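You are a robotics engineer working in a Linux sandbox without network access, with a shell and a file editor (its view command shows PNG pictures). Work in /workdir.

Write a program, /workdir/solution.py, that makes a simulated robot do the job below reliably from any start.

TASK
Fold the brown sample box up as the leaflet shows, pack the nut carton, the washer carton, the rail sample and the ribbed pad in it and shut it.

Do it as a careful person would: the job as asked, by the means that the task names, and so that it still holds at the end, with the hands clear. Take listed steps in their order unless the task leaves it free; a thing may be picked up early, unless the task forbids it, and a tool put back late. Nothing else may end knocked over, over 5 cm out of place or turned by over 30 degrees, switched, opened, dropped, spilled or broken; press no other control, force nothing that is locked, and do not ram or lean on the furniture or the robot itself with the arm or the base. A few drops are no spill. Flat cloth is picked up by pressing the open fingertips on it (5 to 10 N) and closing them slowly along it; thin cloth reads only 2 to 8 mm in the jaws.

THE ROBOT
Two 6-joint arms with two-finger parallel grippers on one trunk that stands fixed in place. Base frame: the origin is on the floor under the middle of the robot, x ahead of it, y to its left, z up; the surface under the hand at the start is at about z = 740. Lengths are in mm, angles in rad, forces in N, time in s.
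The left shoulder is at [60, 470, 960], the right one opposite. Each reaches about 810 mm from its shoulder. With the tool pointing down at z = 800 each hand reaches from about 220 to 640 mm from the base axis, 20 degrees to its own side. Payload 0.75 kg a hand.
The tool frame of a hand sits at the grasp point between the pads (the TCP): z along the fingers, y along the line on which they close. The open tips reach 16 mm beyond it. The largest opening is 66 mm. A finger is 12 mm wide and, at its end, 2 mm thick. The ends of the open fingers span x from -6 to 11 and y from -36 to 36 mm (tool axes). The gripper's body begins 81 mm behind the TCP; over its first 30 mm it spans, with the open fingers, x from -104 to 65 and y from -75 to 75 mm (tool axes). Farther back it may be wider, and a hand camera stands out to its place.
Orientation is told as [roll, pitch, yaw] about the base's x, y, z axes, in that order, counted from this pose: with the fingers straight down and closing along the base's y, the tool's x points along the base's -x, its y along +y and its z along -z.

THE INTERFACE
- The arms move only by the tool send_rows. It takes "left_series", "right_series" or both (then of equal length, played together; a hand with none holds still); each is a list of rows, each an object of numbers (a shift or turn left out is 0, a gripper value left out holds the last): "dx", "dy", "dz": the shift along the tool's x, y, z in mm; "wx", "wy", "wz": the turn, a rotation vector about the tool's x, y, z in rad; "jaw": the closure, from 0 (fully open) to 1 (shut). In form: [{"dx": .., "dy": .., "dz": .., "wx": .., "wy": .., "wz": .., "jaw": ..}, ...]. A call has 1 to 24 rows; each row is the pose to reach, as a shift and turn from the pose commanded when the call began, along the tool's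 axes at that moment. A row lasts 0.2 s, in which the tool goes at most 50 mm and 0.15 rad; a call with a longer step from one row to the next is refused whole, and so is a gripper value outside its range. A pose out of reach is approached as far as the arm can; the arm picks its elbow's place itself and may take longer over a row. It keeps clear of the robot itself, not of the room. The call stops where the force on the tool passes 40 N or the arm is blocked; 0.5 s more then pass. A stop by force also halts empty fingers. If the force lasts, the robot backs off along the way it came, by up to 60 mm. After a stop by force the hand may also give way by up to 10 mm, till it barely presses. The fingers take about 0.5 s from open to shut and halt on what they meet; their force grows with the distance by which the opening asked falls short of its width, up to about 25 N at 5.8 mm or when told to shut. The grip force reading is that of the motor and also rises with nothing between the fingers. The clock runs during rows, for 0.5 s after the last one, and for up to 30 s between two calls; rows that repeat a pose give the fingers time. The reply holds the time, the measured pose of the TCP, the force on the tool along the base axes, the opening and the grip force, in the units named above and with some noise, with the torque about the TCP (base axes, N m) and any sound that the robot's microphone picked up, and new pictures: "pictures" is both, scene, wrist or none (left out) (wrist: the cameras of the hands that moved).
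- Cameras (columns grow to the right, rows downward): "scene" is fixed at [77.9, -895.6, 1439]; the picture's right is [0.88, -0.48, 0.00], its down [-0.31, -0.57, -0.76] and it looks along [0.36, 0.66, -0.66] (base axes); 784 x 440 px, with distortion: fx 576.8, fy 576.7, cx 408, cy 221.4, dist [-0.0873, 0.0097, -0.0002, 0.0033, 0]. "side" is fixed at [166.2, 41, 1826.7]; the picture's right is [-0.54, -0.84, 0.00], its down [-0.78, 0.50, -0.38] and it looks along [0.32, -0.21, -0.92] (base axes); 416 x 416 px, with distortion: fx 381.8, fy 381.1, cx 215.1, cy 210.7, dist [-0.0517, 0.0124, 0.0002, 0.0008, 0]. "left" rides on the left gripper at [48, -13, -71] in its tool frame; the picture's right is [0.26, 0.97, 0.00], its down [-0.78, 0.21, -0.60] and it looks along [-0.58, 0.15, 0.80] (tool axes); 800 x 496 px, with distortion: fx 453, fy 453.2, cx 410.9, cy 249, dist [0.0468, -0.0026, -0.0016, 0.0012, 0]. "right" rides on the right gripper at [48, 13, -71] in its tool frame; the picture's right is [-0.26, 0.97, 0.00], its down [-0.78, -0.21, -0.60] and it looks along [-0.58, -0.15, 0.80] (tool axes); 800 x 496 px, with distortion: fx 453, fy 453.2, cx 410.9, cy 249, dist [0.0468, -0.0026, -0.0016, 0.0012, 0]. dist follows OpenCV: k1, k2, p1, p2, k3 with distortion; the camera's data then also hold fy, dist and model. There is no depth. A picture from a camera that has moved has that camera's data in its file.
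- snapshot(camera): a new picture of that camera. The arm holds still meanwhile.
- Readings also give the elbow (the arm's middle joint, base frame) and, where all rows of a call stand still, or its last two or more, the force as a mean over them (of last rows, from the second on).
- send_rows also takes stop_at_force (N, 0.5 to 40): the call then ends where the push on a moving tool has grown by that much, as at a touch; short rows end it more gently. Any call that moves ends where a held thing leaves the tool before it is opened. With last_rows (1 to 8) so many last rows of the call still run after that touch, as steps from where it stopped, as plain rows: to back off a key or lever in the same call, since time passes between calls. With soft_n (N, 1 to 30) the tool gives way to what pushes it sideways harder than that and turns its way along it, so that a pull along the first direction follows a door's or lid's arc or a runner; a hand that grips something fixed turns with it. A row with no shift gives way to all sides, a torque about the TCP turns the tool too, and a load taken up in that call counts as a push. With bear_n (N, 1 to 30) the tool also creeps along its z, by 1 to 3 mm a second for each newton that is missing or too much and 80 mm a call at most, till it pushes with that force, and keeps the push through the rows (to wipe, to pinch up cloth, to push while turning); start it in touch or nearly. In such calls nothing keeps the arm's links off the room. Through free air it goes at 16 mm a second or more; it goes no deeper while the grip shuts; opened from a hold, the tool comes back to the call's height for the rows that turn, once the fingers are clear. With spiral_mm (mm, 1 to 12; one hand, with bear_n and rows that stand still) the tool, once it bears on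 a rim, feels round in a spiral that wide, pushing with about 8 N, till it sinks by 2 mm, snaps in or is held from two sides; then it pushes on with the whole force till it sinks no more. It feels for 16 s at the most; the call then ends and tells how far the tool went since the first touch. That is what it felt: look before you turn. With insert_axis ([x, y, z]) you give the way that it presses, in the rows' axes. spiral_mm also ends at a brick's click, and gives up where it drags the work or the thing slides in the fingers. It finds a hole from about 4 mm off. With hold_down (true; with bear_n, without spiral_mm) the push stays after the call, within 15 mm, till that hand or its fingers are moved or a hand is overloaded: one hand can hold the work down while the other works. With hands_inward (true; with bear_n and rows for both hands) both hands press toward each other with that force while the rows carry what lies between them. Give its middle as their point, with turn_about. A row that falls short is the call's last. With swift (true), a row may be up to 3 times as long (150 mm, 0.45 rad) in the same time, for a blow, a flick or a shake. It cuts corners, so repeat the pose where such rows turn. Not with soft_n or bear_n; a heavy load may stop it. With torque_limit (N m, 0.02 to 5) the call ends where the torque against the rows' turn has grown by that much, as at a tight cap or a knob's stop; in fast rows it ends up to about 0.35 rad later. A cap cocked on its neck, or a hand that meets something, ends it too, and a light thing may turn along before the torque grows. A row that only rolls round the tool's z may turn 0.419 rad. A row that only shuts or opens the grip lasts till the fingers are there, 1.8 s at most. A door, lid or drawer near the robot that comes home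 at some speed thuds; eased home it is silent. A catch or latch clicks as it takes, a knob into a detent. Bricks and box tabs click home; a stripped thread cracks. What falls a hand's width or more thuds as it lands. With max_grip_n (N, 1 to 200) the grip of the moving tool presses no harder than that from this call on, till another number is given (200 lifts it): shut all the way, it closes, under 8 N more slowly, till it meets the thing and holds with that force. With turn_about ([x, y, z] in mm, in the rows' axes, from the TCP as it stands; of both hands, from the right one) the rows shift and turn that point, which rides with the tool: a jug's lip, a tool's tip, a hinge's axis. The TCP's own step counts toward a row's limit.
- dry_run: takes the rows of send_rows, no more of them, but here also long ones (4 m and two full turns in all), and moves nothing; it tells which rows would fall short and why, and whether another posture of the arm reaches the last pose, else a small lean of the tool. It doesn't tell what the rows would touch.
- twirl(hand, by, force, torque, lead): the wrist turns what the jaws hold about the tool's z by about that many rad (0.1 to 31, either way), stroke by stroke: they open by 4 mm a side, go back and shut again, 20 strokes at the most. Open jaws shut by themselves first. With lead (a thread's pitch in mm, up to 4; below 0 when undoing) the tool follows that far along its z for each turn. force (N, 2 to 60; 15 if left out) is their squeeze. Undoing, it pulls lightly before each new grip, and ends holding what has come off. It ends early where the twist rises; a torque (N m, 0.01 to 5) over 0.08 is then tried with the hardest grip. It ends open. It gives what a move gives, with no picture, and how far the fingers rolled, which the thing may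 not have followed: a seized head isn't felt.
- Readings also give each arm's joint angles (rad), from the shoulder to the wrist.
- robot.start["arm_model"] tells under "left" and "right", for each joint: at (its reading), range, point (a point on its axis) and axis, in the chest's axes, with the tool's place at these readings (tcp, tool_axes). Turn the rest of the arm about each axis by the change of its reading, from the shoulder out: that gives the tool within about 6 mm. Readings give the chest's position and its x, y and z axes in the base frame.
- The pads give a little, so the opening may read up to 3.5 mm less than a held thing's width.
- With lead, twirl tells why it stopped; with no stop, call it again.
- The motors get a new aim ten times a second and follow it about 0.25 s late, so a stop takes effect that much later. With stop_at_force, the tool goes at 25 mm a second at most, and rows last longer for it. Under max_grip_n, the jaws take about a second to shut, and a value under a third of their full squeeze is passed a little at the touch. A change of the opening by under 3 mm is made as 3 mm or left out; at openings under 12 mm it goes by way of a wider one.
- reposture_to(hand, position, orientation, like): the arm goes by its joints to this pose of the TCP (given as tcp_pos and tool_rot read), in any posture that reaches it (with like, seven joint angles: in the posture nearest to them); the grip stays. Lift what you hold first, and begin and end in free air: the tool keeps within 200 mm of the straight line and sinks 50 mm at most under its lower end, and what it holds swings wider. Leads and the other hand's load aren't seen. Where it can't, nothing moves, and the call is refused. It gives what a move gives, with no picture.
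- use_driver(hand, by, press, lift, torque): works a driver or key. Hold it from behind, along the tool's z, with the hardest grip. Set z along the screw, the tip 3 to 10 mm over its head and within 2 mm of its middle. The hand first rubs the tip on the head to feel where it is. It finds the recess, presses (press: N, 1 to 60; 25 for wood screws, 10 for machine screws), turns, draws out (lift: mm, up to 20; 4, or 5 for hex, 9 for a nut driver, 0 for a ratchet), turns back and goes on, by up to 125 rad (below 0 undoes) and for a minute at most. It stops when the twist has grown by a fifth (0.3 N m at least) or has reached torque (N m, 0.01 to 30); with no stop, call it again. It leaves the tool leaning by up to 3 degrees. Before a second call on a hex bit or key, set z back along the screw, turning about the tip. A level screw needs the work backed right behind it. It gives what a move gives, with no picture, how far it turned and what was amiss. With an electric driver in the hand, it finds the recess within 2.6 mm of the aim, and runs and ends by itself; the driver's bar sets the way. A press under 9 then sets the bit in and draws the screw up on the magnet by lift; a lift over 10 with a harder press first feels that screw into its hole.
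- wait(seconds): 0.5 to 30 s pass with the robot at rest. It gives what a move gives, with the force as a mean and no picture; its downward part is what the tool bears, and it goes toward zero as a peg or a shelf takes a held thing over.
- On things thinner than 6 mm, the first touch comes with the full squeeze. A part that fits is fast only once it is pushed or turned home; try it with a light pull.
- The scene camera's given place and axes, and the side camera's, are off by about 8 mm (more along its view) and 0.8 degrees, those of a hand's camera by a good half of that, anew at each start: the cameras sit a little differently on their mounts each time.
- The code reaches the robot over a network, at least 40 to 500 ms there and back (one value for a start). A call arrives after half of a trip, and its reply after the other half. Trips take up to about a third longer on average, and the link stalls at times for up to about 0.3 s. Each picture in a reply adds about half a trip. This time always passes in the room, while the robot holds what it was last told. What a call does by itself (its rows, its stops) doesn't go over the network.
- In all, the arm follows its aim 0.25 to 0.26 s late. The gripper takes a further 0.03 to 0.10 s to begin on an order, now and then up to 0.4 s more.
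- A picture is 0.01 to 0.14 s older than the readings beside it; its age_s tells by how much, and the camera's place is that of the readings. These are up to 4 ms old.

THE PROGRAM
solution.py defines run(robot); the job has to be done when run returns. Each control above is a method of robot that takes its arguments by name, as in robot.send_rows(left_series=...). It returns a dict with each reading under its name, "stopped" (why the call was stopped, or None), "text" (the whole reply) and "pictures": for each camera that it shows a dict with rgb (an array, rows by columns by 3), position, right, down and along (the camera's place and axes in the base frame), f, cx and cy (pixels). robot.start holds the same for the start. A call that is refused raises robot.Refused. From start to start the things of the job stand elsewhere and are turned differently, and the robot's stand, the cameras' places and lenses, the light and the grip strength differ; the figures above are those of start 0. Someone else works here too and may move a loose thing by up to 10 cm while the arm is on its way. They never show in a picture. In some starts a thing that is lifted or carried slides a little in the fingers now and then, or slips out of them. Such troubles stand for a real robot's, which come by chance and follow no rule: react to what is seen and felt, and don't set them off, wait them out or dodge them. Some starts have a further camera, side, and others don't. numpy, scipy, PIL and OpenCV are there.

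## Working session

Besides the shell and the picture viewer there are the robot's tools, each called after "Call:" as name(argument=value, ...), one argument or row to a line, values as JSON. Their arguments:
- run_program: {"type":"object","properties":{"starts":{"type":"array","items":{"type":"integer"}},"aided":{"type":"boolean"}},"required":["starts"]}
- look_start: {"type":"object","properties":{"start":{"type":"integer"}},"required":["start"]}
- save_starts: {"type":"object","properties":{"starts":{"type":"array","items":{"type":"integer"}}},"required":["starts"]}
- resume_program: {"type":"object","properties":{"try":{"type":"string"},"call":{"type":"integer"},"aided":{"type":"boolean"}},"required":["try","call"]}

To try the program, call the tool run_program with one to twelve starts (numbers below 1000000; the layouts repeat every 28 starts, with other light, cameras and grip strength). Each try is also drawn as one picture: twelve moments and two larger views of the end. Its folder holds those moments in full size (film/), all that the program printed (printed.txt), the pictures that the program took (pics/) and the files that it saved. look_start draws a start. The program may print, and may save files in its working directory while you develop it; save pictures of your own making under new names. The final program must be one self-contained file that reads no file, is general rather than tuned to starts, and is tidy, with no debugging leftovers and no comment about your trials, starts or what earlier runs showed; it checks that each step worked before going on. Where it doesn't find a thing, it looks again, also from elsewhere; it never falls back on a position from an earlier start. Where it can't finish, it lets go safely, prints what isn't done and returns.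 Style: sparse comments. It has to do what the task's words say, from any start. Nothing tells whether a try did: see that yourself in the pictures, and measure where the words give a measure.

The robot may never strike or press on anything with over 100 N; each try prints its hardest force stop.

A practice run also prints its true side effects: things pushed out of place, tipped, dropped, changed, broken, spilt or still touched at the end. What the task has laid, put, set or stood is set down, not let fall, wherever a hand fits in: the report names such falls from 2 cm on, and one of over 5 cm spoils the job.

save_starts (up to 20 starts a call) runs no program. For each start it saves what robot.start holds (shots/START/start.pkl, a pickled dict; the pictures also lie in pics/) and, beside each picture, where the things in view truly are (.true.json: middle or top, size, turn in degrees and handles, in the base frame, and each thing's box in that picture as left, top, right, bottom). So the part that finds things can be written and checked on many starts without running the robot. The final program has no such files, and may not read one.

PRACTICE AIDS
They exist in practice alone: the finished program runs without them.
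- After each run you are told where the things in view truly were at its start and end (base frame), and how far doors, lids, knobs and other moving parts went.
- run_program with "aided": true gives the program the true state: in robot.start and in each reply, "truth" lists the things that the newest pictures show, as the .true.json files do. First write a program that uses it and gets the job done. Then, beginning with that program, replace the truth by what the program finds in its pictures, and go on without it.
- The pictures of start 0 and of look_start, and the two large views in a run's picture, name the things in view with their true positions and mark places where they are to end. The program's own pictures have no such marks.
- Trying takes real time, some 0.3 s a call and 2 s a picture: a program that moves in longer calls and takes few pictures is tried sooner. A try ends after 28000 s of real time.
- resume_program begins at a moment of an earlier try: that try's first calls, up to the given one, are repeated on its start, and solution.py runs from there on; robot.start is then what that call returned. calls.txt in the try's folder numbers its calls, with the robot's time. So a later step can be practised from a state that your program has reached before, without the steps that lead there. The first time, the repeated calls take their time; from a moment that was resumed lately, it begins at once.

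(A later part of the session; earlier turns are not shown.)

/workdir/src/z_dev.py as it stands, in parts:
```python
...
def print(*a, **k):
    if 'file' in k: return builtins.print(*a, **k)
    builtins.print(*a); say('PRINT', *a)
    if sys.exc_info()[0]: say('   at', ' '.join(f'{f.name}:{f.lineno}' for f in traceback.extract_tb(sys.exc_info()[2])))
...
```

```bash
cd /workdir && cat src/e_items.py src/z_dev.py src/zz_exp.py; cat lk.sh sh.sh resume.py fk_all.sh; ls runs | tail -20; nproc
```

```text
# ---------------------------------------------------------------- the samples

def purple(view):
    return (view.blue > 0.42) & (view.red > 0.15) & (view.light > -1.2)


def yellow(view):
    overexposed = (view.rgb[..., 1] > 222) & (view.blue < 0.05) & (abs(view.red - 0.22) < 0.09)
    return (view.blue + 0.8 * abs(view.red - 0.35) < -0.3) & (view.light > -0.8) | overexposed


def pale(view):
    return (abs(view.red - 0.2) < 0.2) & (abs(view.blue - 0.24) < 0.17) & (view.light > -0.15) & ~view.table


def black(view):
    return (view.light < -0.9) | (view.light < -0.3) & (view.red > 0.1) & (abs(view.blue - 0.3) < 0.17)


Item = namedtuple('Item', 'name size colour label')
ITEMS = (Item('nut carton', (62, 42, 19), purple, True), Item('washer carton', (62, 42, 19), yellow, True),
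         Item('rail sample', (80, 20, 20), pale, False), Item('ribbed pad', (45, 45, 18), black, False))
Sighting = namedtuple('Sighting', 'frame size score')


def outline(size, margin=0):
    return rectangle(-size[0] / 2 - margin, size[0] / 2 + margin, -size[1] / 2 - margin, size[1] / 2 + margin)


def fit_block(view, coloured, size, centre):
    """Lay a block of that size over the pixels that have its colours, and then on its edges."""
    place, axes = view.camera()
    corners, rim = np.array(prism(outline(size), size[2])), np.array(prism(outline(size, 5), size[2]))
    distance = max((centre - place) @ axes[:, 2], 60)
    radius = int(norm(size) * view.lens['f'] / distance) + 10
    corner = view.project((centre - place) @ axes).astype(int) - radius
    bare = (view.table | view.card) & ~coloured
    own, clear, ground = (cv2.warpAffine(image.astype(np.float32), np.c_[np.eye(2), -corner], (2 * radius,) * 2)
                          for image in (coloured, view.clear, bare))
    gap = int(4 * view.lens['f'] / distance) * 2 + 1
    own = cv2.morphologyEx(own, cv2.MORPH_CLOSE, cv2.getStructuringElement(cv2.MORPH_ELLIPSE, (gap, gap)))
    ground *= 1 - own

    def drawn(pose, points):
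        mask = np.zeros(own.shape, np.float32)
        fill_hull(mask, view.project((Frame(*pose).point(points) - place) @ axes) - corner)
        return mask

    def score(pose):
        return np.vdot(0.3 * drawn(pose, corners[1::2]) + drawn(pose, corners), own - ground)

    def placed(change):
        return in_camera((place, axes), Frame(*pose + change), (np.eye(3)[None], np.zeros((1, 3))))

    pose = climb(score, max(([*centre[:2], yaw] for yaw in np.arange(12) * np.pi / 12), key=score), [10, 10, 0.25])
    spans = [max(mm * view.lens['f'] / distance, 3) for mm in (9, 5, 2.5, 1.2)]
    pose = pose + fit_edges(view, Shape([corners]), placed, [8, 8, 0.15], view.clear & ~bare, bare, spans).x
    top, ring = drawn(pose, corners[1::2]), drawn(pose, rim) - drawn(pose, corners)
    shown = np.vdot(top + ring, clear) / max((top + ring).sum(), 1)
    filled = np.vdot(top, own) / max(np.vdot(top, clear), 1)
    apart = np.vdot(ring, ground) / max(np.vdot(ring, clear), 1)
    return Sighting(Frame(*pose), size, filled + apart + shown if min(shown - 0.1, filled, apart) > 0.6 else 0)


def sight_item(view, item, near=None, radius=0):
    """The best match for the item in a picture, within the radius of a place if one is given."""
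    seed = (item.colour(view) & view.clear).astype(np.uint8)
    seed = cv2.morphologyEx(cv2.morphologyEx(seed, cv2.MORPH_OPEN, np.ones((2, 2))), cv2.MORPH_CLOSE, np.ones((7, 7)))
    own = (item.colour(view) | (pale(view) & item.label)) & view.clear
    _, _, stats, centres = cv2.connectedComponentsWithStats(seed)
    sightings = []
    for area, pixel in zip(stats[1:, cv2.CC_STAT_AREA], centres[1:]):
        centre = view.on_table(pixel, 14)
        if centre is None or not (170 < centre[0] < 840 and abs(centre[1]) < 660):
            continue
        area = area * (norm(centre - view.camera()[0]) / view.lens['f']) ** 2 / np.prod(item.size[:2])
        if 0.12 < area < 4 and (near is None or norm((centre - near)[:2]) < radius):
            sightings.append(fit_block(view, own, item.size, centre))
    return max((sighting for sighting in sightings if sighting.score), key=lambda s: s.score, default=None)


Grasp = namedtuple('Grasp', 'tip axes strain')
GRIP_Z = 7.0
# In the tool's axes from the tip: where to hover for two looks, and balls of 35 mm round the gripper's body.
HOVER, CLOSE_BY = np.array([(30, 0, -110), (26, 0, -52)])
BODY = np.array([(45, 0, -100), (-5, 50, -105), (-5, -50, -105), (-85, 0, -128), (0, 0, -170), (0, 0, -230)])
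PLATFORM = (-500, -900, -500), (180, 900, 93)
RAISED_LID = (-100, 70, 0), (100, 212, 185)


def clearance(tip, axes, frame, block):
    """How far the body of a hand that comes down to the tip stays from a block."""
    points = frame.local(tip + np.vstack([BODY, BODY + HOVER]) @ axes.T)
    return norm(points - points.clip(*block), axis=1).min() - 35


def choose_grasp(hand, sighting, lean, room, box):
    """Across the thing's width with the given lean if possible, else the least strained way to reach it."""
    length, width, height = sighting.size
    tip, grasps = sighting.frame.point(grip_point(sighting)), []
    for quarter in range(0, 4, 1 if length == width else 2):
        for skew in (0, 12, -12, 24, -24):
            for leaning in (lean, 0, 20, 30, 38):
                wanted = sighting.frame.axes @ turn(np.radians(90 * quarter + skew) * Z) @ tool(0, -leaning)
                if norm(hand.arm(tip, wanted)) > REACH + 40:
                    continue
                axes = hand.lean_in(tip, wanted)
                q, extra = hand.joints(tip, axes), np.degrees(norm(turn_vector(axes.T @ wanted)))
                if q[4] < 0.3 or abs(q[5]) > 2.75 or abs(q[3]) > 2.0 or abs(axes[2, 0]) > 0.66:
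                    continue
                space = room[cells(tip + np.outer([-40, -32, 32, 40], axes[:, 1]))].min()
                strain = abs(skew) + 2 * extra + 0.5 * abs(leaning - lean)
                strain += 2 * max(5 - clearance(tip, axes, TABLE, PLATFORM), 0)
                if box:
                    strain += max(12 - clearance(tip, axes, box, RAISED_LID), 0)
                grasps.append((strain + 2 * max(8 - space, 0) + abs(q[5]) + abs(q[3]), Grasp(tip, axes, strain)))
    if not grasps:
        raise Trouble(f'the {hand.name} hand cannot reach it')
    return min(grasps, key=lambda pair: pair[0])[1]


def grip_point(sighting):
    return (sighting.size[2] - 19 + GRIP_Z) * Z


def distance_to(mask):
    """For each cell of the map, how far it is from the mask."""
    return cv2.distanceTransform((mask == 0).astype(np.uint8), cv2.DIST_L2, 5) * MAP_CELL


def edge_points(size):
    return np.array([(a * size[0] / 2, b * size[1] / 2, 0) for a in (-1, -0.5, 0, 0.5, 1) for b in (-1, 0, 1)])


# ================================================================ DEV
import pickle, sys, traceback, time
np.set_printoptions(precision=1, suppress=True, linewidth=200)
LOG = open('out.txt', 'w')
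def say(*a): print(*a, file=LOG, flush=True)
NAMES = {'left side': ('side', -1), 'right side': ('side', 1), 'left front ear': ('front ear', -1), 'right front ear': ('front ear', 1),
         'left back ear': ('back ear', -1), 'right back ear': ('back ear', 1), 'left lid wing': ('wing', -1), 'right lid wing': ('wing', 1), 'lid flap': 'flap'}
def caller():
    out = []
    for f in traceback.extract_stack():
        if f.name not in ('move', 'send', 'call', 'caller', 'view', 'run', 'wait', '<module>', '<listcomp>', 'spy_view', 'wrapper') and f.filename == caller.__code__.co_filename: out.append(f'{f.name}:{f.lineno}')
    return out[-1] if out else '-'
class Spy:
    def __init__(s, robot): s.robot = robot; s.start = robot.start; s.log = []; s.ang = {}; s.things = {}; s.job = None; s.views = []; s.t = 0; s.note(robot.start)
    def note(s, r):
        t = r.get('truth'); o = []
        for x in (t['things'] if isinstance(t, dict) else t or []):
            n = x['name'][17:]; old = s.things.get(x['name']); s.things[x['name']] = x
            if 'now' in x:
                if abs(x['now'] - s.ang.get(n, 0)) > 1.5: o.append(f"{n}={x['now']:.0f}"); s.ang[n] = x['now']
            elif x['name'] in ('brown sample box', 'nut carton', 'washer carton', 'rail sample', 'ribbed pad', 'leaflet'):
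                k = f"{x['name'].split()[-1 if x['name'][0] == 'b' else 0]} {[int(c) for c in x['centre']]} {x.get('yaw', 0):.0f}/{x.get('tilt')}"
                if k != s.ang.get(x['name']): o.append(k); s.ang[x['name']] = k
        if o: say('      truth', ', '.join(o))
    def __getattr__(s, name):
        if name == 'Refused': return s.robot.Refused
        def call(**k):
            r = getattr(s.robot, name)(**k); s.t = r.get('time_s', s.t)
            d = {a: b for a, b in r.items() if a != 'pictures'}; d['call'] = name; d['pictures'] = {c: {a: b for a, b in p.items() if a != 'rgb'} for c, p in r.get('pictures', {}).items()}
            if s.job: d['sent'] = {h.name: h.sent for h in s.job.arms.hands}; d['slack'] = {h.name: h.slack for h in s.job.arms.hands}
            s.log.append(d)
            for l in r['text'].split('\n'):
                if l and not re.match(r'(stop|time_s|left_|right_|chest |taken|\w+ joints allow)', l): say('   !', l[:200])
            if r.get('stopped'): say('   STOP', r['stopped'][:100])
            s.note(r); return r
        return call
def spy_on(robot):
    spy = Spy(robot); move, view = Arms.move, Arms.view
    def wrapper(arms, frame, paths, **k):
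        try: move(arms, frame, paths, **k)
        finally:
            o = []
            for h in paths:
                p, R = h.tip(); o.append(f"{h.name[0]} {frame.local(h.aim[0] + h.aim[1][:, 1] * h.finger * h.width / 2).round()} lag {(p - h.aim[0]) @ frame.axes} w{h.opening}")
                if spy.log: spy.log[-1].setdefault('qerr', {})[h.name] = (h.joints(p, R) - h.joints(*h.aim), h.joints(*h.aim), h.slack, h.force, h.lag(h.links(h.joints(*h.aim))[0][3]))
            say(f'#{len(spy.log)} {caller()} t={spy.t}', ' | '.join(o))
    def spy_view(arms, hand):
        v = view(arms, hand); j = spy.job; v.n = len(spy.log)
        spy.views.append(dict(n=v.n, hand=hand.name, opening=hand.opening, offsets=hand.offsets, mount_error=hand.mount_error, green=hand.green, box=j.box and (*j.box.pose, j.box.flip), angles=dict(j.angles), things=dict(spy.things), by=caller()))
        return v
    Arms.move, Arms.view = wrapper, spy_view
    return spy
def report(job):
    say('CAL box', job.box.pose[:2], np.degrees(job.box.pose[2]).round(1), job.box.flip, 'sightings', len(job.calibration.sightings), 'mounts', len(job.calibration.mounts))
    for h in job.arms.hands: say('   ', h.name, h.offsets.round(3).tolist(), h.mount_error[:3], np.degrees(h.mount_error[3:]))
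def dump_state(job):
    A = job.arms; hs = {h.name: {k: v for k, v in vars(h).items() if k != 'mate'} for h in A.hands}
    fr = lambda f: (*f.pose, f.flip)
    return dict(hands=hs, box=fr(job.box), angles=dict(job.angles), unsure=list(job.unsure), free=np.packbits(job.free), clicks=A.clicks,
                places={i.name: (fr(s.frame), s.size) for i, s in job.places.items()}, packed=[i.name for i in job.packed], t=0)
def load_state(robot, spy, S):
    job = Job.__new__(Job); A = Arms.__new__(Arms); A.robot = spy; A.clicks = S['clicks']; hs = []
    for n in ('left', 'right'): h = Hand.__new__(Hand); vars(h).update({'drift': np.zeros(6), 'felt': np.zeros(3), **S['hands'][n]}); hs.append(h)
    A.left, A.right = A.hands = tuple(hs); A.left.mate, A.right.mate = A.right, A.left
    init = Arms.__new__; keep = Arms.__init__
    Arms.__new__ = staticmethod(lambda c, r: A); Arms.__init__ = lambda s, r: None
    job.__init__(spy); Arms.__init__ = keep
    by = {i.name: i for i in ITEMS}
    job.box = Frame(*S['box']); job.angles = S['angles']; job.unsure = S['unsure']; job.free = np.unpackbits(S['free'])[:MAP_X.size].reshape(MAP_X.shape) > 0
    job.places = {by[n]: Sighting(Frame(*f), size, 1) for n, (f, size) in S['places'].items()}; job.packed = [by[n] for n in S['packed']]
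    job.fore, job.aft = (A.right, A.left)[::job.box.flip]
    return job
STATE = None
import builtins
def print(*a, **k):
    if 'file' in k: return builtins.print(*a, **k)
    builtins.print(*a); say('PRINT', *a)
    if sys.exc_info()[0]: say('   at', ' '.join(f'{f.name}:{f.lineno}' for f in traceback.extract_tb(sys.exc_info()[2])))
def run(robot):
    spy = spy_on(robot); spy.states = {}
    if STATE:
        import base64, zlib
        S = pickle.loads(zlib.decompress(base64.b64decode(STATE))); job = spy.job = load_state(robot, spy, S); spy.log = [{}] * S['n']
    else: job = spy.job = Job(spy)
    try: experiment(job, spy)
    except Exception: say(traceback.format_exc())
    finally: pickle.dump(dict(log=spy.log, views=spy.views, states=spy.states, final={h.name: (h.offsets, h.mount_error) for h in job.arms.hands}), open('log.pkl', 'wb'))
def watch(job, spy):
    look = job.look
    def wrapper(hand, way):
        unknown = job.unsure; view = look(hand, way); T = {NAMES.get(k[17:], k[17:]): v.get('now') for k, v in spy.things.items()}; fl = lambda n: (n[0], n[1] * job.box.flip) if isinstance(n, tuple) else n
        say('LOOK', len(spy.log), job.box.pose[:2], np.degrees(job.box.pose[2]).round(1), ' '.join(f"{''.join(map(str, n))}={a:.0f}/{T.get(fl(n)) or 0:.0f}{'?' * (n in unknown)}" for n, a in job.angles.items() if n in unknown or abs(a - (T.get(fl(n)) or a)) > 5.5))
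        spy.states[len(spy.log)] = dump_state(job)
        return view
    job.look = wrapper
    note = job.note_item
    def noted(item, views, *a):
        ok = note(item, views, *a); t = spy.things.get(item.name, {}); s = job.places.get(item)
        if len(views) == 1 or not ok: say('SEE', len(spy.log), item.name, ok and f"{s.frame.pose[:2]} {np.degrees(s.frame.pose[2]):.0f} {s.size} {s.score:.2f}", t.get('centre'), t.get('yaw'))
        return ok
    job.note_item = noted
def steps(job, spy, first=0, last=99):
    for k, (name, step) in list(enumerate(job.steps()))[first:last]:
        say('STEP', k, name, len(spy.log))
        if job.box: spy.states[len(spy.log)] = dump_state(job)
        if not job.attempt(name, step): print('Not done', name); return
        if k == 0: report(job); say({i.name: s.frame.pose[:2].round() for i, s in job.places.items()})
    print('done', spy.t)
def experiment(job, spy):
    watch(job, spy); steps(job, spy)
# lk.sh run: one line per step with the looks
for d in $(ls -d /workdir/runs/$1*); do echo "== $(basename $d)"; grep "^STEP\|^LOOK\|^PRINT\|STOP\|^   !\|^SEE.*False\| grip:\|drag:" $d/out.txt | sed 's/^LOOK \([0-9]*\) \[[^]]*\] [-0-9.]* */L\1:/; s/^STEP \([0-9]*\) .*/\nS\1/; s/^#[0-9]* grip:.*/g/; s/^#[0-9]* drag:.*/d/; s/front ear/fe/g; s/back ear/be/g; s/front wall/fw/g; s/back wall/bw/g; s/wall top/top/g; s/inner wall/in/g; s/^   ! //; s/ (the readings.*//; s/sound: //' | cut -c1-90 | tr '\n' ' ' | sed 's/ S\([0-9]\)/\nS\1/g; s/g g g g/G/g; s/d d d d d/D/g; s/  */ /g' | cut -c1-${2:-420}; echo; done
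# sh.sh run from to: compact log
d=$(ls -d /workdir/runs/$1* | tail -1); sed -n "${2:-1},${3:-60}p" $d/out.txt | sed 's/ | [lr] .*//; s/ t=[0-9.]*//; s/      truth/   T/; s/ (the readings.*//; s/\. \+/ /g; s/\.\]/]/; s/\[ \+/[/g' | cut -c1-${4:-140}
# resume.py run call [file with experiment]: builds solution.py that starts from the saved state
import sys,pickle,glob,base64,zlib,os
d=sorted(glob.glob('/workdir/runs/'+sys.argv[1]+'*'))[-1]; n=int(sys.argv[2]); S=pickle.load(open(d+'/log.pkl','rb'))['states'][n]; S['n']=n
os.system('sh /workdir/build.sh')
body=open(sys.argv[3]).read() if os.path.exists(sys.argv[3]) else 'def experiment(job, spy):\n    watch(job, spy); '+sys.argv[3]+'\n'
open('/workdir/solution.py','a').write('STATE = %r\n'%base64.b64encode(zlib.compress(pickle.dumps(S))).decode()+body); print(d,n)
mkdir -p /tmp/fk; for st in "$@"; do echo $st; done | xargs -P 8 -I{} sh -c 'mkdir -p /tmp/fk/{}; FKDIR=/tmp/fk/{} python3 /workdir/fake2.py {} c > /tmp/fk/{}/log 2>&1'
049_start3
050_start3
051_start11
051_start20
051_start21
051_start6
052_start11
053_start11
054_start11
055_start20
056_start118
056_start123
056_start131
056_start132
057_start112
057_start113
057_start114
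057_start130
057_start137
057_start138
2
```

```bash
cd /workdir && cp -r src src_bak4 && sh lk.sh 057_start137 900; sh lk.sh 057_start112 900; grep -n "reach\|STOP" runs/057_start137/out.txt | head -20
```

```text
== 057_start137

S0 
S1 G g g d d d d 
S2 L96: L104:side1=37/33? L111:side1=87/85? fe1=-8/-6? be1=-7/-6? right hand out of reach, approached as far as the arm can: row 5 (row 5: the arm would mee L119:side-1=3/0? right hand out of reach, approached as far as the arm can: row 9 (row 9: the arm would mee right hand out of reach, approached as far as the arm can: row 2 (row 2: the arm would mee L127:side-1=3/0? L135:side-1=4/0? L143:side-1=5/0? L151:side-1=4/0? L159:side-1=4/0? L167:side-1=4/0? L175:side-1=4/0? PRINT fold the sides up: the side does not stay folded L190: L198:side-1=3/0? right hand out of reach, approached as far as the arm can: row 10 (row 10: the arm would m right hand out of reach, approached as far as the arm can: row 3 (row 3: the arm would mee L206:side-1=4/0? L214:side-1=3/0? L222:side-1=4/0? L230:side-1=5/0? L238:side-1=4/0? L246:side-1=4/0? L254:side-1=3/0? PRINT fold the sides up: the side does not sta

== 057_start112

S0 
S1 G g g D d d d 
S2 L108: L116:side1=31/28? L123:side1=87/85? fe1=-6/-6? be1=-6/-6? STOP stopped in row 1 (right hand): the arm was blocked (hand on something outside); th PRINT fold the sides up: stopped in row 1 (right hand): the arm was blocked (hand on somet L143:side-1=0/0? L151:side-1=2/1? L159:side-1=10/9? L167:side-1=44/43? L174:side-1=87/87? fe-1=-13/-13? be-1=-13/-13? 
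S3 L183:fe-1=92/91? L192:fe1=84/82? L200: L209:be-1=88/88? L218:be1=90/90? 
S4 L226:fw=0/0? top=1/-0? L234:fw=0/1? top=0/-1? L242:fw=0/0? top=22/21? L252:fw=52/52? top=62/57? heard: click, click L266:fw=108/90? 
S5 L274: L282:wing1=22/21? L289:wing1=88/87? L297:wing-1=2/1? L306:wing-1=2/0? L315:wing-1=1/0? L324:wing-1=5/0? L333:wing-1=1/0? L342:wing-1=1/0? L351:wing-1=1/0? L360:wing-1=0/0? PRINT crease the wings and the flap: the wing does not stay folded L375:be-1=87/79 L383:wing-1=1/0? L392:be-1=87/94 wing-1=0/0? L401:be-1=87/96 wing-1=0/0? L410:be-1=86/98 wing-1=0/1? L419:be-1=86/100 wing-1=1/1? L428:be-1=86/102 wing-1=0/0? L437:be-1=85/104 wing-1=1/1? L446:be-1=85/106 wing-1=0/1? PRINT crease the wings and the flap: the wing does not stay folded L461: L469:wing-1=0/0? L478:wing-1=0/0? L487:wing-1=0/0? L496:wing-1=0/0? L505:wing-1=0/0? L514:be-1=82/88 wing-1=0/0? L523:be-1=82/88 wing-1=0/0? L532:be-1=82/88 wing-1=0/0? PRINT crease the wings and the flap: the wing does not stay folded PRINT crease the wings and the flap: the left hand cannot reach [536. 39. 952.] PRINT Not done crease the wing

15:STEP 1 slide the flat box within reach 20
124:   ! right hand out of reach, approached as far as the arm can: row 5 (row 5: the arm would meet the robot's body; short by 11.0 mm and 0.017 rad)
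130:   ! right hand out of reach, approached as far as the arm can: row 9 (row 9: the arm would meet the robot's body; short by 18.0 mm and 0.0 rad)
132:   ! right hand out of reach, approached as far as the arm can: row 2 (row 2: the arm would meet the robot's body; short by 4.0 mm and 0.0 rad)
219:   ! right hand out of reach, approached as far as the arm can: row 10 (row 10: the arm would meet the robot's body; short by 5.0 mm and 0.0 rad)
221:   ! right hand out of reach, approached as far as the arm can: row 3 (row 3: the arm would meet the robot's body; short by 5.0 mm and 0.0 rad)
327:   ! right hand out of reach, approached as far as the arm can: row 10 (row 10: the arm would meet the robot's body; short by 7.0 mm and 0.0 rad)
440:   ! right hand out of reach, approached as far as the arm can: row 3 (row 3: the arm would meet the robot's body; short by 5.0 mm and 0.0 rad)
```

```bash
cd /workdir && sed -n 100,150p runs/057_start137/out.txt | cut -c1-200; cat dev.py; cat lf.py
```

```text
#98 touch:894 t=166.4 r [149.  -5.   2.] lag [ 1.4 -0.1  0.4] w65.1
      truth right side=4
#99 lift:1277 t=168.0 r [145.  -5.   1.] lag [-0.2  1.7  4.9] w66.2 | l [-1. 22.  5.] lag [ 2.  -0.9 -0.1] w21.3
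      truth right side=70
#100 lift:1279 t=173.6 r [122.  -5.  44.] lag [-7.4  2.   4.5] w65.9
      truth right side=33
#101 lift:1280 t=175.3 r [152.  -5.  37.] lag [ 0.4 -1.6 -1.4] w65.6 | l [-1. 22.  5.] lag [ 1.8 -0.9 -0.3] w20.8
#102 rise:886 t=176.7 r [525. -68.  72.] lag [ 1.8 -1.5  0.7] w65.6
#103 look:962 t=179.1 r [  50. -175.  165.] lag [1.2 0.8 0.2] w65.6
LOOK 104 [408.5 -42.9] -10.1 side1=37/33?
#105 bend:1289 t=182.1 r [152. -40.  32.] lag [-1.1 -0.3 -0.9] w65.6
      truth right side=56
#106 bend:1290 t=185.4 r [120. -40.  30.] lag [ 4.  -1.5  1.2] w65.9
      truth right side=137, right front ear=-5, right back ear=-4
#107 bend:1291 t=189.0 r [ 64. -40.  18.] lag [10.3  0.5  8.1] w65.6
      truth right side=143, right front ear=-18, right back ear=-18
      truth right side=85, right front ear=-6, right back ear=-6
#109 bend:1295 t=208.0 r [133. -40.  80.] lag [-1.8 -0.1 -1.1] w65.6
#110 look:962 t=210.1 r [  50. -175.  165.] lag [ 0.7 -0.   0.5] w65.6
LOOK 111 [408.6 -43.1] -10.1 side1=87/85? front ear1=-8/-6? back ear1=-7/-6?
#112 lift:1275 t=214.3 r [-151.   -5.   11.] lag [1.6 1.2 0.9] w65.6
#113 touch:894 t=216.1 r [-149.   -5.    1.] lag [2.1 0.9 0. ] w65.6
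#114 lift:1277 t=217.8 r [-145.   -5.   -1.] lag [0.4 2.4 2.4] w66.2 | l [-1. 23.  5.] lag [ 0.  -0.3 -0.3] w18.1
#115 lift:1279 t=223.9 r [-122.   -5.   42.] lag [-25.1   3.6  -0.9] w65.6
   ! right hand out of reach, approached as far as the arm can: row 5 (row 5: the arm would meet the robot's body; short by 11.0 mm and 0.017 rad)
      truth box [406, -46, 742] -10/0
#116 lift:1280 t=225.7 r [-152.   -5.   37.] lag [-50.2  15.3   6. ] w65.3 | l [-1. 23.  5.] lag [27.4 22.9  1.3] w19.7
#117 rise:886 t=227.1 r [290. -27.  71.] lag [-51.2  24.4   4.7] w65.6
#118 look:962 t=229.4 r [ -70. -175.  165.] lag [-40.7  20.5   2.7] w65.6
LOOK 119 [409.3 -40.6] -9.8 side-1=3/0?
   ! right hand out of reach, approached as far as the arm can: row 9 (row 9: the arm would meet the robot's body; short by 18.0 mm and 0.0 rad)
#120 lift:1275 t=232.6 r [-151.   -5.   11.] lag [-55.5  15.1  44. ] w65.6
   ! right hand out of reach, approached as far as the arm can: row 2 (row 2: the arm would meet the robot's body; short by 4.0 mm and 0.0 rad)
#121 touch:894 t=233.8 r [-149.   -5.    1.] lag [-57.5  14.9  53.7] w65.6
#122 lift:1277 t=235.8 r [-145.   -5.   -1.] lag [16.  -1.1 55.9] w65.6 | l [-1. 20.  5.] lag [ 1.1 -1.6  1.5] w19.7
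#123 lift:1279 t=241.4 r [-119.   -5.   43.] lag [-15.2   0.4  47.5] w65.6
#124 lift:1280 t=243.2 r [-152.   -5.   38.] lag [-58.   15.5  54.7] w65.6 | l [-1. 20.  5.] lag [29.2 21.6  1.8] w19.7
#125 rise:886 t=244.6 r [291. -25.  71.] lag [-55.4  24.9  54.3] w65.6
#126 look:962 t=246.9 r [ -70. -175.  165.] lag [-42.4  16.6  52.4] w65.6
LOOK 127 [408.8 -41.2] -9.8 side-1=3/0?
#128 lift:1275 t=250.3 r [-151.   -5.   11.] lag [-57.9  13.7  55.5] w65.6
#129 touch:894 t=252.1 r [-149.   -5.    1.] lag [-59.1  14.1  53.9] w65.6
#130 lift:1277 t=254.0 r [-145.   -5.   -1.] lag [19.5 -4.4 55.9] w65.6 | l [-1. 21.  5.] lag [1.8 0.  0.7] w19.7
      truth box [406, -46, 741] -10/0
#131 lift:1279 t=259.6 r [-116.   -5.   45.] lag [-15.6  -1.7  45.2] w65.6
      truth box [414, -42, 741] -10/0
#132 lift:1280 t=261.5 r [-152.   -5.   39.] lag [-58.3  13.9  54.1] w65.6 | l [-1. 21.  5.] lag [29.  25.3  1.2] w19.7
#133 rise:886 t=262.9 r [291. -26.  71.] lag [-54.5  24.3  53.8] w65.6
#134 look:962 t=265.2 r [ -70. -175.  165.] lag [-41.4  17.9  49.8] w65.6
LOOK 135 [417.1 -37. ] -9.5 side-1=4/0?
#136 lift:1275 t=268.6 r [-151.   -5.   11.] lag [-59.9  13.7  55.1] w65.6
# offset between command and reading after calls, for the hand that moves next
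from core import *
T0=np.diag([-1.,1,-1]); out=[]; A=Arms(Dummy(0))
for pre in sys.argv[1:]:
  for d in sorted(glob.glob('/workdir/runs/'+pre+'*')):
    L=pickle.load(open(d+'/log.pkl','rb'))['log']; by={int(m[1]):(m[2],m[3]) for m in re.finditer(r'#(\d+) (\S+) t=\S+ ([lr])',open(d+'/out.txt').read())}
    for n in range(1,len(L)-1):
        r,nx=L[n-1],L[n]
        if 'out of reach' in nx.get('text',''): break
        if r.get('call')!='send_rows' or 'sent' not in nx or n not in by: continue
        h=A.left if by[n][1]=='l' else A.right; p,R=nx['sent'][h.name]; h.read(r); dq=h.inverse(p,R)-h.inverse(*h.reading)
        out.append((norm(p-h.reading[0]),d[-8:],n,by[n],bool(nx.get('stopped')),dq.round(3),r[h.name+'_ft_force']))
out.sort(key=lambda o:-o[0]); np.set_printoptions(precision=3)
for o in [o for o in out if o[3][0][:4] not in ('bear','hold')][:22]: print('%.0f'%o[0],o[1],o[2],*o[3],'STOP'*o[4],*o[5:])
# lifts: per lift, felt forces in box axes and lags
import pickle,sys,glob,re,numpy as np
np.set_printoptions(precision=0,suppress=True)
for d in sorted(glob.glob('/workdir/runs/'+sys.argv[1]+'*')):
    D=pickle.load(open(d+'/log.pkl','rb')); L=D['log']; lines=open(d+'/out.txt').read().split('\n'); print('==',d[-12:])
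    S=D['states'][max(D['states'])]; yaw,fl=S['box'][2:]; A=np.array([[np.cos(yaw),-np.sin(yaw),0],[np.sin(yaw),np.cos(yaw),0],[0,0,1]])*[1,fl,1]
    o=[]; last=None
    for i,l in enumerate(lines):
        m=re.match(r'#(\d+) (lift|touch):(\d+) t=\S+ ([lr]) (\[.*?\]) lag (\[.*?\])',l)
        if m and (m[2]=='lift' or o):
            n=int(m[1]); h={'l':'left','r':'right'}[m[4]]; F=np.array(L[n-1][h+'_ft_force'])@A; lag=np.array(m[6][1:-1].split(),float)
            t=L[n-1].get('truth'); th=(t['things'] if isinstance(t,dict) else t) or []
            o.append(f"{m[5] if len(o) in (0,2) else ''}l{lag} F{F}")
        elif l.startswith('LOOK') and o:
            print(re.sub(r' +',' ',' '.join(o[1:4]).replace('.','').replace('[ ','[')),'=>',re.findall(r'(\S+=\S+\?)',l)[-1 if 'top' in l else 0]); o=[]
```

```bash
cd /workdir && python3 - <<'E'
import pickle
L=pickle.load(open('runs/057_start137/log.pkl','rb'))['log']
for n in (114,115,116):
    print(n, L[n-1]['text'][:900]); print()
L=pickle.load(open('runs/057_start112/log.pkl','rb'))['log']
for n,r in enumerate(L):
    if r.get('stopped'): print(n+1, r['text'][:1200])
E
```

```text
114 time_s: 217.8
left_tcp_pos: [416.4, -12.7, 762.3]
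left_tool_rot: [-0.012, 0.569, 1.365]
left_ft_force: [6.9, -0.2, 19.7]
left_torque: [-0.14, -0.2, 0.17]
left_gripper_width: 18.1
left_grip_force: 0.1
left_joint angles: [0.787, 0.941, 0.0, 1.185, 0.675, 0.791, 1.723]
left_elbow: [256.1, 274.1, 1089.0]
right_tcp_pos: [292.4, -31.1, 762.4]
right_tool_rot: [-0.178, -0.163, 1.45]
right_ft_force: [-21.5, 1.6, 12.9]
right_torque: [-0.29, 1.24, -0.26]
right_gripper_width: 66.2
right_grip_force: 1.1
right_joint angles: [1.131, 0.67, 0.0, 1.639, -0.202, 0.635, -0.152]
right_elbow: [159.0, -259.1, 1158.1]
left joints allow a turn about the tool's z of: [4.712, -1.222]
right joints allow a turn about the tool's z of: [3.142, -2.793]
chest position: [-0.6, -0.1, 960.0]
chest axes: [[1.0, 0.0, 0.0007], [0.0, 1.0, 0.0001], [-0.0007, -0.0001, 1.0]]

115 time_s: 223.9
left_tcp_pos: [417.5, -12.9, 763.4]
left_tool_rot: [-0.01, 0.572, 1.368]
left_ft_force: [-2.0, 1.9, 0.4]
left_torque: [-0.08, -0.02, 0.09]
left_gripper_width: 19.7
left_grip_force: 0.1
left_joint angles: [0.785, 0.941, 0.0, 1.183, 0.679, 0.792, 1.723]
left_elbow: [256.1, 274.1, 1089.0]
right_tcp_pos: [290.9, -29.5, 801.6]
right_tool_rot: [-0.164, -0.145, 1.473]
right_ft_force: [-0.9, -0.8, -5.2]
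right_torque: [0.22, -0.14, 0.07]
right_gripper_width: 65.6
right_grip_force: 0.0
right_joint angles: [1.131, 0.597, 0.0, 1.611, -0.157, 0.75, -0.225]
right_elbow: [153.1, -272.9, 1175.0]
left joints allow a turn about the tool's z of: [4.712, -1.222]
right joints allow a turn about the tool's z of: [3.316, -2.793]
chest position: [0.0, 0.0, 960.0]
chest axes: [[1.0, 0.0, 0.0], [0.0, 1.0, 0.0], [0.0, 0.0, 1.0]]

116 time_s: 225.7
left_tcp_pos: [446.7, 5.9, 763.7]
left_tool_rot: [-0.033, 0.573, 1.419]
left_ft_force: [-1.4, 2.6, -0.4]
left_torque: [0.01, 0.2, -0.02]
left_gripper_width: 19.7
left_grip_force: 0.1
left_joint angles: [0.731, 0.941, 0.0, 1.182, 0.674, 0.771, 1.724]
left_elbow: [266.1, 284.9, 1089.2]
right_tcp_pos: [239.6, -9.1, 803.0]
right_tool_rot: [-0.132, -0.171, 1.485]
right_ft_force: [5.3, 11.3, -4.9]
right_torque: [-0.15, 0.1, 0.0]
right_gripper_width: 65.3
right_grip_force: 0.1
right_joint angles: [1.234, 0.583, 0.0, 1.63, -0.129, 0.735, -0.154]
right_elbow: [131.1, -267.0, 1178.0]
right hand out of reach, approached as far as the arm can: row 5 (row 5: the arm would meet the robot's body; short by 11.0 mm and 0.017 rad)
left joints allow a turn about the tool's z of: [4.712, -1.222]
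right joints allow a turn about the tool's z of: [3.142, -2.793]
chest position: [0.0, 0.0, 960.0]


127 time_s: 215.3
left_tcp_pos: [419.7, -3.3, 764.3]
left_tool_rot: [-0.028, 0.58, 1.4]
left_ft_force: [1.4, -1.5, 1.6]
left_torque: [0.06, 0.03, -0.11]
left_gripper_width: 20.1
left_grip_force: 0.1
left_joint angles: [0.775, 0.904, 0.0, 1.26, 0.709, 0.733, 1.7]
left_elbow: [255.0, 279.0, 1099.0]
right_tcp_pos: [288.2, -16.2, 764.7]
right_tool_rot: [-0.206, -0.187, 1.557]
right_ft_force: [0.0, -0.2, 0.6]
right_torque: [0.24, -0.02, 0.13]
right_gripper_width: 65.6
right_grip_force: 0.0
right_joint angles: [1.15, 0.677, 0.0, 1.623, -0.208, 0.6, -0.232]
right_elbow: [156.1, -256.0, 1157.1]
left joints allow a turn about the tool's z of: [4.712, -1.222]
right joints allow a turn about the tool's z of: [3.142, -2.793]
chest position: [-0.1, -0.0, 960.0]
chest axes: [[1.0, 0.0, 0.0001], [0.0, 1.0, 0.0], [-0.0001, 0.0, 1.0]]
stops so far: 1
stopped in row 1 (right hand): the arm was blocked (hand on something outside); the commanded pose is now the measured one
```

```bash
cd /workdir && python3 lf.py 056 | cut -c1-170; python3 lf.py 057 | cut -c1-170 | head -90
```

```text
== 056_start118
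l[1 1 0] F[-7 -7 7] [145 -5 1]l[-1 3 4] F[29 13 -7] l[-6 3 3] F[17 9 3] => side1=34/32?
l[-1 -3 0] F[-3 -12 14] [-145 -5 2]l[1 -1 -1] F[-20 -14 11] l[13 -2 4] F[-9 -2 4] => side-1=38/36?
l[-0 1 -0] F[-5 -5 8] [ -0 -176 -0]l[0 1 1] F[-4 -24 14] l[0 0 1] F[-1 -10 -2] => top=11/10?
l[1 -0 1] F[6 -0 10] [132 188 2]l[-0 0 4] F[28 -4 -6] l[-2 2 2] F[19 -2 2] => wing1=30/28?
l[-0 -2 1] F[-5 3 7] [-132 188 1]l[-1 -0 2] F[-21 3 12] l[-10 0 -10] F[-13 0 -3] => wing-1=24/15?
l[-4 0 1] F[-12 6 12] [-0 307 1]l[-1 0 1] F[-9 20 10] l[-3 -23 8] F[6 2 3] => flap=44/46?
== 056_start123
l[3 -1 1] F[5 3 10] [145 -5 2]l[-1 2 2] F[28 12 -7] l[-5 1 2] F[18 9 4] => side1=33/31?
l[0 -2 -2] F[-2 -4 8] [-145 -5 0]l[-4 -0 -3] F[-20 -10 5] l[36 -20 -7] F[0 4 -5] => side-1=4/5?
l[0 -4 -0] F[-4 -8 12] [-145 -5 1]l[0 -3 0] F[-21 -13 12] l[20 -14 -9] F[-5 -2 -7] => side-1=47/44?
l[1 -2 0] F[-6 -7 12] [ -0 -176 0]l[1 0 -0] F[-7 -25 10] l[0 -1 0] F[-1 -11 -3] => top=14/12?
l[0 -2 0] F[8 -1 8] [132 188 1]l[-1 -2 4] F[15 0 -4] l[-3 -1 2] F[19 -3 2] => wing1=32/30?
l[-0 -2 0] F[-7 5 11] [-132 188 2]l[0 0 -1] F[-21 3 10] l[-7 0 -8] F[-11 -0 -5] => wing-1=20/20?
l[-2 -1 0] F[-9 5 12] [ 0 307 1]l[-0 1 0] F[-11 22 11] l[-4 -23 8] F[-0 4 2] => flap=41/43?
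== 056_start131
l[1 0 0] F[10 9 9] [145 -5 1]l[0 2 5] F[30 14 -4] l[-6 2 4] F[18 10 3] => side1=34/32?
l[0 -1 -1] F[-2 -6 5] [-145 -5 -1]l[3 -0 2] F[-17 -10 7] l[31 -18 -4] F[-0 -2 -6] => side-1=1/0?
l[0 -0 -0] F[-1 -5 5] [-145 -5 -1]l[2 0 2] F[-18 -8 8] l[5 -2 2] F[-9 -0 1] => side-1=31/28?
l[-0 0 0] F[-3 -5 7] [ 0 -176 -1]l[-0 0 1] F[-6 -26 9] l[-0 3 4] F[-2 -12 -2] => top=15/12?
l[0 1 -1] F[-12 4 8] [132 188 1]l[-1 1 1] F[26 -2 -6] l[-2 2 0] F[20 -3 1] => wing1=30/28?
l[0 -0 -1] F[-5 2 9] [-132 188 1]l[-0 1 -1] F[-20 1 12] l[-6 5 -10] F[-14 -0 -4] => wing-1=28/16?
l[2 1 -1] F[-1 0 4] [ 0 307 -2]l[2 1 1] F[-4 20 9] l[2 -8 5] F[-0 8 5] => flap=37/36?
== 056_start132
l[2 -1 -0] F[-4 -4 8] [145 -5 1]l[-3 4 2] F[25 12 -6] l[-8 3 3] F[17 10 3] => side1=33/31?
l[0 -4 1] F[-3 -11 13] [-145 -5 2]l[-2 -2 0] F[-22 -18 14] l[16 -4 6] F[-6 1 2] => side-1=40/38?
l[0 -0 -0] F[-3 -4 6] [ -0 -176 -1]l[-2 2 1] F[-7 -23 10] l[-2 -2 1] F[-3 -14 -3] => top=2/2?
l[0 -2 -0] F[-4 -5 6] [ 0 -176 -1]l[-2 2 2] F[-4 -22 11] l[-2 -1 2] F[-1 -13 -3] => top=7/7?
l[-0 -0 -0] F[-2 -4 3] [ -0 -176 -2]l[-3 3 2] F[-7 -26 13] l[-3 3 3] F[0 -8 -4] => top=9/8?
l[0 -1 -0] F[-5 -7 6] [ 0 -176 -1]l[-3 4 1] F[-8 -25 11] l[-3 5 4] F[-1 -8 -5] => top=10/9?
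l[-0 -0 -1] F[-12 3 8] [132 188 1]l[-2 0 3] F[29 -2 -6] l[-9 0 -6] F[17 -1 -1] => wing1=35/34?
l[-0 -0 0] F[-8 4 10] [-132 188 2]l[-2 0 -0] F[-23 2 13] l[-9 2 -10] F[-14 -1 -4] => wing-1=24/16?
l[-3 1 -1] F[-12 3 11] [-0 307 0]l[-1 -2 -0] F[-7 20 10] l[-2 -17 6] F[2 5 3] => flap=36/39?
== 057_start112
l[3 -2 1] F[0 1 12] [145 -5 2]l[-1 1 3] F[7 11 -2] l[-2 0 1] F[-4 20 4] => side1=31/28?
l[2 0 1] F[1 -2 13] [-145 -5 2]l[0 -0 0] F[ 3 -25 16] l[0 0 0] F[0 -0 1] => side-1=0/0?
l[1 -1 1] F[7 -4 5] [-145 -5 -1]l[1 -1 3] F[ 4 -24 11] l[40 -22 -5] F[-0 -0 -7] => side-1=2/1?
l[-2 -2 1] F[5 -5 10] [-145 -5 1]l[2 -3 2] F[ 7 -26 13] l[37 -25 -6] F[-0 -1 -6] => side-1=10/9?
l[-0 -2 0] F[10 -8 9] [-145 -5 0]l[3 -4 2] F[ 5 -26 16] l[22 -22 -8] F[ 9 -11 3] => side-1=44/43?
l[-2 -2 0] F[5 -8 11] [ -0 -176 0]l[-2 2 1] F[21 -11 10] l[-14 26 6] F[-1 1 -6] => top=0/-1?
l[-1 -2 1] F[4 -2 9] [ -0 -176 -0]l[-2 2 2] F[24 -11 9] l[-2 12 10] F[7 -1 -1] => top=22/21?
l[-3 -0 -1] F[0 1 3] [132 188 -0]l[-2 1 2] F[4 22 -7] l[-3 6 -3] F[5 16 -2] => wing1=22/21?
l[-1 -1 1] F[-5 -3 9] [-132 188 2]l[-3 -1 1] F[-4 -19 12] l[15 9 -1] F[-1 -3 -2] => wing-1=2/1?
l[2 -1 1] F[-2 -3 4] [-132 188 0]l[-0 -1 2] F[-9 -22 14] l[11 10 -4] F[-4 -6 3] => wing-1=2/0?
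l[-1 -1 0] F[-5 -5 7] [-132 188 1]l[1 1 1] F[-10 -22 12] l[7 12 -4] F[-4 -6 3] => wing-1=1/0?
l[1 -1 1] F[-1 -2 4] [-132 188 0]l[14 9 3] F[-8 -13 9] l[4 10 -6] F[-4 -7 2] => wing-1=5/0?
l[-1 -1 0] F[-5 -4 4] [-132 188 0]l[11 7 3] F[-10 -15 7] l[2 10 -6] F[-5 -6 2] => wing-1=1/0?
l[1 -1 1] F[-3 -2 3] [-132 188 -0]l[9 5 4] F[-11 -13 8] l[0 9 -6] F[-4 -7 2] => wing-1=1/0?
l[-1 -1 0] F[-3 -4 5] [-132 188 0]l[10 2 4] F[-12 -12 6] l[0 6 -6] F[-5 -7 2] => wing-1=1/0?
l[-0 -1 1] F[-4 -5 4] [-132 188 0]l[17 2 7] F[-3 -4 1] l[0 5 -6] F[-6 -7 2] => wing-1=0/0?
l[0 -1 1] F[-3 -4 4] [-132 188 0]l[15 -5 8] F[-5 -6 4] l[4 -1 -1] F[-6 -7 2] => wing-1=1/0?
l[-0 -0 1] F[-5 -5 4] [-132 188 -0]l[1 -0 3] F[-23 -14 12] l[3 -2 -4] F[-5 -8 2] => wing-1=0/0?
l[4 1 1] F[0 1 3] [-132 188 -0]l[2 2 3] F[-22 -11 11] l[2 -1 -4] F[-5 -9 3] => wing-1=0/0?
l[1 -0 -0] F[-5 -5 3] [-132 188 -0]l[2 0 2] F[-24 -16 8] l[0 -1 -7] F[-7 -8 2] => wing-1=0/1?
l[0 -0 0] F[-4 -4 2] [-132 188 -0]l[3 0 3] F[-25 -17 10] l[0 -2 -6] F[-6 -9 2] => wing-1=1/1?
l[2 1 2] F[1 1 3] [-132 188 -0]l[2 1 3] F[-25 -13 9] l[1 -3 -7] F[-7 -10 2] => wing-1=0/0?
l[1 -1 1] F[-2 -2 3] [-132 188 -0]l[7 -5 2] F[-20 -13 6] l[1 -4 -7] F[-8 -10 2] => wing-1=1/1?
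l[2 -1 1] F[-3 -3 4] [-132 188 -0]l[7 -6 2] F[-23 -12 5] l[2 -5 -7] F[-7 -10 2] => wing-1=0/1?
l[-0 -1 0] F[-6 -7 4] [-132 188 -0]l[1 -2 3] F[-24 -14 9] l[ 9 -10 -2] F[-8 -10 2] => wing-1=0/0?
l[-0 -0 -0] F[-5 -6 4] [-132 188 0]l[1 -2 3] F[-25 -14 9] l[ 7 -10 -3] F[-9 -11 2] => wing-1=0/0?
l[1 -0 1] F[-3 -4 4] [-132 188 -0]l[2 -1 3] F[-26 -12 9] l[6 -8 -5] F[-9 -10 2] => wing-1=0/0?
l[1 -0 1] F[-4 -4 4] [-132 188 -0]l[1 -1 3] F[-30 -15 9] l[5 -8 -7] F[-9 -12 2] => wing-1=0/0?
l[-0 -1 1] F[-5 -6 5] [-132 188 0]l[6 -4 3] F[-27 -13 5] l[ 7 -10 -7] F[-10 -13 3] => wing-1=0/0?
l[1 0 1] F[-5 -7 3] [-132 188 -0]l[5 -2 3] F[-26 -10 5] l[ 8 -11 -7] F[-11 -13 2] => wing-1=0/0?
l[1 2 1] F[-9 -12 4] [-132 188 -0]l[5 -2 3] F[-27 -11 7] l[10 -12 -7] F[-11 -14 2] => wing-1=0/0?
l[0 2 -0] F[-9 -12 3] [-132 188 -0]l[6 -1 3] F[-22 -2 5] l[12 -14 -6] F[9 11 -4] => wing-1=0/0?
== 057_start113
l[3 -2 0] F[-11 -11 8] [145 -5 1]l[-1 2 3] F[30 13 -6] l[-5 1 3] F[19 9 3] => side1=34/31?
l[1 -3 -1] F[-4 -10 12] [-145 -5 1]l[1 -3 -0] F[-24 -12 12] l[22 -4 6] F[-7 -1 1] => side-1=40/38?
l[-0 -2 -0] F[-10 -10 11] [ -0 -176 0]l[-1 2 -0] F[-3 -18 6] l[-1 -2 0] F[-3 -13 -3] => top=8/7?
l[-0 -1 -1] F[-5 -6 7] [ -0 -176 -1]l[-1 3 1] F[-8 -24 10] l[-2 9 4] F[0 -7 -5] => top=14/13?
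l[-0 -3 -2] F[-14 4 10] [132 188 2]l[-2 -2 3] F[15 0 -5] l[-4 -1 0] F[19 -4 3] => wing1=33/31?
l[-0 -2 -0] F[-4 3 5] [-132 188 0]l[-1 -1 1] F[-23 6 15] l[0 2 -5] F[-11 3 4] => wing-1=39/38?
l[-1 -3 -1] F[-6 2 7] [ 0 307 -1]l[1 -1 1] F[-12 22 13] l[-0 -17 7] F[4 4 4] => flap=41/42?
== 057_start114
l[3 -2 1] F[10 6 10] [145 -5 2]l[-0 1 4] F[31 11 -6] l[-5 1 3] F[19 8 3] => side1=32/31?
l[1 -4 0] F[-4 -9 11] [-145 -5 1]l[2 -3 1] F[-23 -6 12] l[15 -5 2] F[-9 -0 2] => side-1=32/30?
l[-0 -2 1] F[-6 -6 9] [ -0 -176 -0]l[-1 1 1] F[-7 -23 10] l[-1 -0 2] F[-2 -11 -2] => top=12/12?
l[0 -0 -1] F[6 -2 7] [132 188 1]l[-0 -2 3] F[30 -6 -6] l[-12 -2 -9] F[18 -5 -3] => wing1=39/36?
l[-0 -0 -1] F[-7 5 6] [-132 188 0]l[-0 1 0] F[-22 7 15] l[2 5 -4] F[-12 4 4] => wing-1=39/39?
l[-1 -1 -1] F[-6 3 6] [ 0 307 -1]l[-0 -2 1] F[-9 22 10] l[-0 -10 5] F[0 7 5] => flap=34/37?
== 057_start130
l[1 1 -1] F[-7 -7 9] [145 -5 1]l[-2 2 4] F[28 10 -7] l[-6 2 2] F[19 9 2] => side1=33/31?
l[0 -2 0] F[-4 -8 10] [-145 -5 1]l[2 -1 0] F[-24 -11 8] l[18 -4 4] F[-8 1 1] => side-1=36/33?
l[-0 -0 -1] F[-5 -5 9] [ 0 -176 -0]l[-2 0 -0] F[-7 -24 11] l[-1 4 4] F[-3 -11 1] => top=18/16?
l[-0 0 1] F[-12 4 6] [132 188 1]l[-1 -2 6] F[26 -4 -6] l[-3 -0 3] F[19 -3 2] => wing1=32/29?
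l[-0 -0 0] F[-6 4 6] [-132 188 0]l[-1 1 2] F[-25 7 15] l[3 5 -3] F[-11 3 3] => wing-1=41/40?
l[1 -2 1] F[-4 1 5] [-0 307 -1]l[3 2 3] F[-8 23 7] l[ 0 -16 9] F[4 6 1] => flap=40/42?
== 057_start137
l[1 -0 0] F[-3 -2 9] [145 -5 1]l[-0 2 5] F[24 7 -5] l[-7 2 4] F[17 8 3] => side1=37/33?
l[2 1 0] F[1 3 5] [-145 -5 -1]l[0 2 2] F[-21 -2 13] l[-25 4 -1] F[-1 -1 -5] => side-1=3/0?
l[-58 15 54] F[-0 2 4] [-145 -5 -1]l[16 -1 56] F[0 -0 3] l[-15 0 48] F[-0 -2 -6] => side-1=3/0?
l[-59 14 54] F[-1 1 3] [-145 -5 -1]l[20 -4 56] F[-0 1 2] l[-16 -2 45] F[-1 -2 -5] => side-1=4/0?
l[-61 16 54] F[-1 1 4] [-145 -5 -1]l[24 -6 55] F[1 3 2] l[-18 -2 44] F[1 -2 -2] => side-1=5/0?
l[-60 16 54] F[-0 2 4] [-145 -5 -1]l[25 -5 56] F[0 3 3] l[-18 -2 44] F[1 1 -3] => side-1=4/0?
l[-59 14 54] F[-0 -0 4] [-145 -5 -1]l[25 -7 55] F[-2 -5 3] l[-17 -2 43] F[0 -2 -4] => side-1=4/0?
l[-60 14 52] F[-1 -5 2] [-145 -5 -1]l[24 -7 56] F[-3 -8 3] l[-18 -1 44] F[1 1 -2] => side-1=4/0?
l[-60 13 52] F[-1 -4 3] [-145 -5 -1]l[23 -7 54] F[-1 -5 3] l[-19 -2 43] F[-1 -3 -4] => side-1=4/0?
l[-60 13 52] F[-2 -5 3] [-145 -5 -1]l[11 -2 55] F[-2 -4 2] l[-14 0 46] F[1 0 -7] => side-1=3/0?
l[-59 12 66] F[1 3 3] [-145 -5 -1]l[10 -3 69] F[-0 -5 2] l[-19 -1 60] F[-1 -1 -5] => side-1=4/0?
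l[-61 14 67] F[0 2 3] [-145 -5 -1]l[15 -3 69] F[-1 -2 3] l[-19 -2 57] F[0 0 -6] => side-1=3/0?
l[-61 12 66] F[-0 0 3] [-145 -5 -1]l[19 -4 70] F[1 2 4] l[-22 -1 57] F[-1 -3 -5] => side-1=4/0?
l[-61 14 69] F[-0 1 4] [-145 -5 -1]l[19 -3 70] F[0 -1 3] l[-21 -0 59] F[-1 -2 -4] => side-1=5/0?
l[-61 13 67] F[-0 -3 3] [-145 -5 -1]l[19 -4 71] F[-1 -2 3] l[-21 -2 58] F[-1 -2 -4] => side-1=4/0?
l[-62 14 68] F[-0 1 4] [-145 -5 -1]l[18 -4 71] F[-2 -5 3] l[-22 -1 59] F[-1 -3 -4] => side-1=4/0?
l[-62 14 68] F[-1 -1 3] [-145 -5 -1]l[19 -3 72] F[0 1 4] l[-21 -1 60] F[-0 -3 -6] => side-1=3/0?
l[-61 12 66] F[-0 -3 3] [-145 -5 -1]l[7 -0 69] F[1 3 3] l[-17 1 63] F[1 1 -5] => side-1=3/0?
l[-60 12 76] F[-2 -5 4] [-145 -5 -1]l[10 0 79] F[-0 1 4] l[-18 2 69] F[-1 -1 -5] => side-1=4/0?
l[-60 15 78] F[0 2 4] [-145 -5 -1]l[13 -2 78] F[-1 -5 3] l[-19 1 70] F[-0 -3 -5] => side-1=3/0?
l[-60 15 78] F[-0 2 4] [-145 -5 -1]l[18 -2 79] F[0 1 2] l[-22 1 69] F[-1 -1 -4] => side-1=3/0?
l[-60 14 77] F[-1 -1 4] [-145 -5 -1]l[18 -2 79] F[-0 0 3] l[-21 0 69] F[-1 -4 -5] => side-1=5/0?
l[-60 14 77] F[1 3 4] [-145 -5 -1]l[17 -3 77] F[-2 -4 0] l[-22 1 70] F[-1 -3 -4] => side-1=3/0?
l[-60 14 77] F[0 -0 3] [-145 -5 -1]l[18 -2 79] F[1 4 3] l[-20 0 69] F[0 -3 -5] => side-1=3/0?
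l[-60 15 77] F[-0 -1 4] [-145 -5 -1]l[19 -1 80] F[1 1 3] l[-22 0 68] F[-0 -1 -5] => side-1=3/0?
l[-61 14 76] F[-1 -5 3] [-145 -5 -1]l[6 0 78] F[-0 -1 3] l[-17 2 70] F[1 1 -6] => side-1=3/0?
l[-60 13 86] F[1 1 4] [-145 -5 -1]l[6 0 87] F[-0 -2 4] l[-22 2 79] F[-1 -1 -5] => side-1=3/0?
l[-61 12 88] F[-1 -4 3] [-145 -5 -1]l[11 2 91] F[-0 1 4] l[-22 1 80] F[-0 -1 -6] => side-1=5/0?
l[-61 13 89] F[-1 -3 3] [-145 -5 -1]l[15 1 92] F[0 2 1] l[-24 1 79] F[-1 -1 -5] => side-1=2/0?
l[-62 14 89] F[-1 -1 3] [-145 -5 -1]l[15 -0 91] F[0 2 2] l[-24 2 81] F[-0 -3 -5] => side-1=3/0?
l[-62 15 90] F[-0 1 4] [-145 -5 -1]l[16 0 91] F[0 1 4] l[-24 1 79] F[0 -1 -5] => side-1=3/0?
l[-60 15 90] F[0 1 4] [-145 -5 -1]l[15 0 90] F[1 1 2] l[-23 0 79] F[0 -1 -6] => side-1=3/0?
l[-61 16 90] F[-1 1 4] [-145 -5 -1]l[16 0 91] F[-0 1 4] l[-23 1 79] F[0 1 -5] => side-1=2/0?
== 057_start138
```

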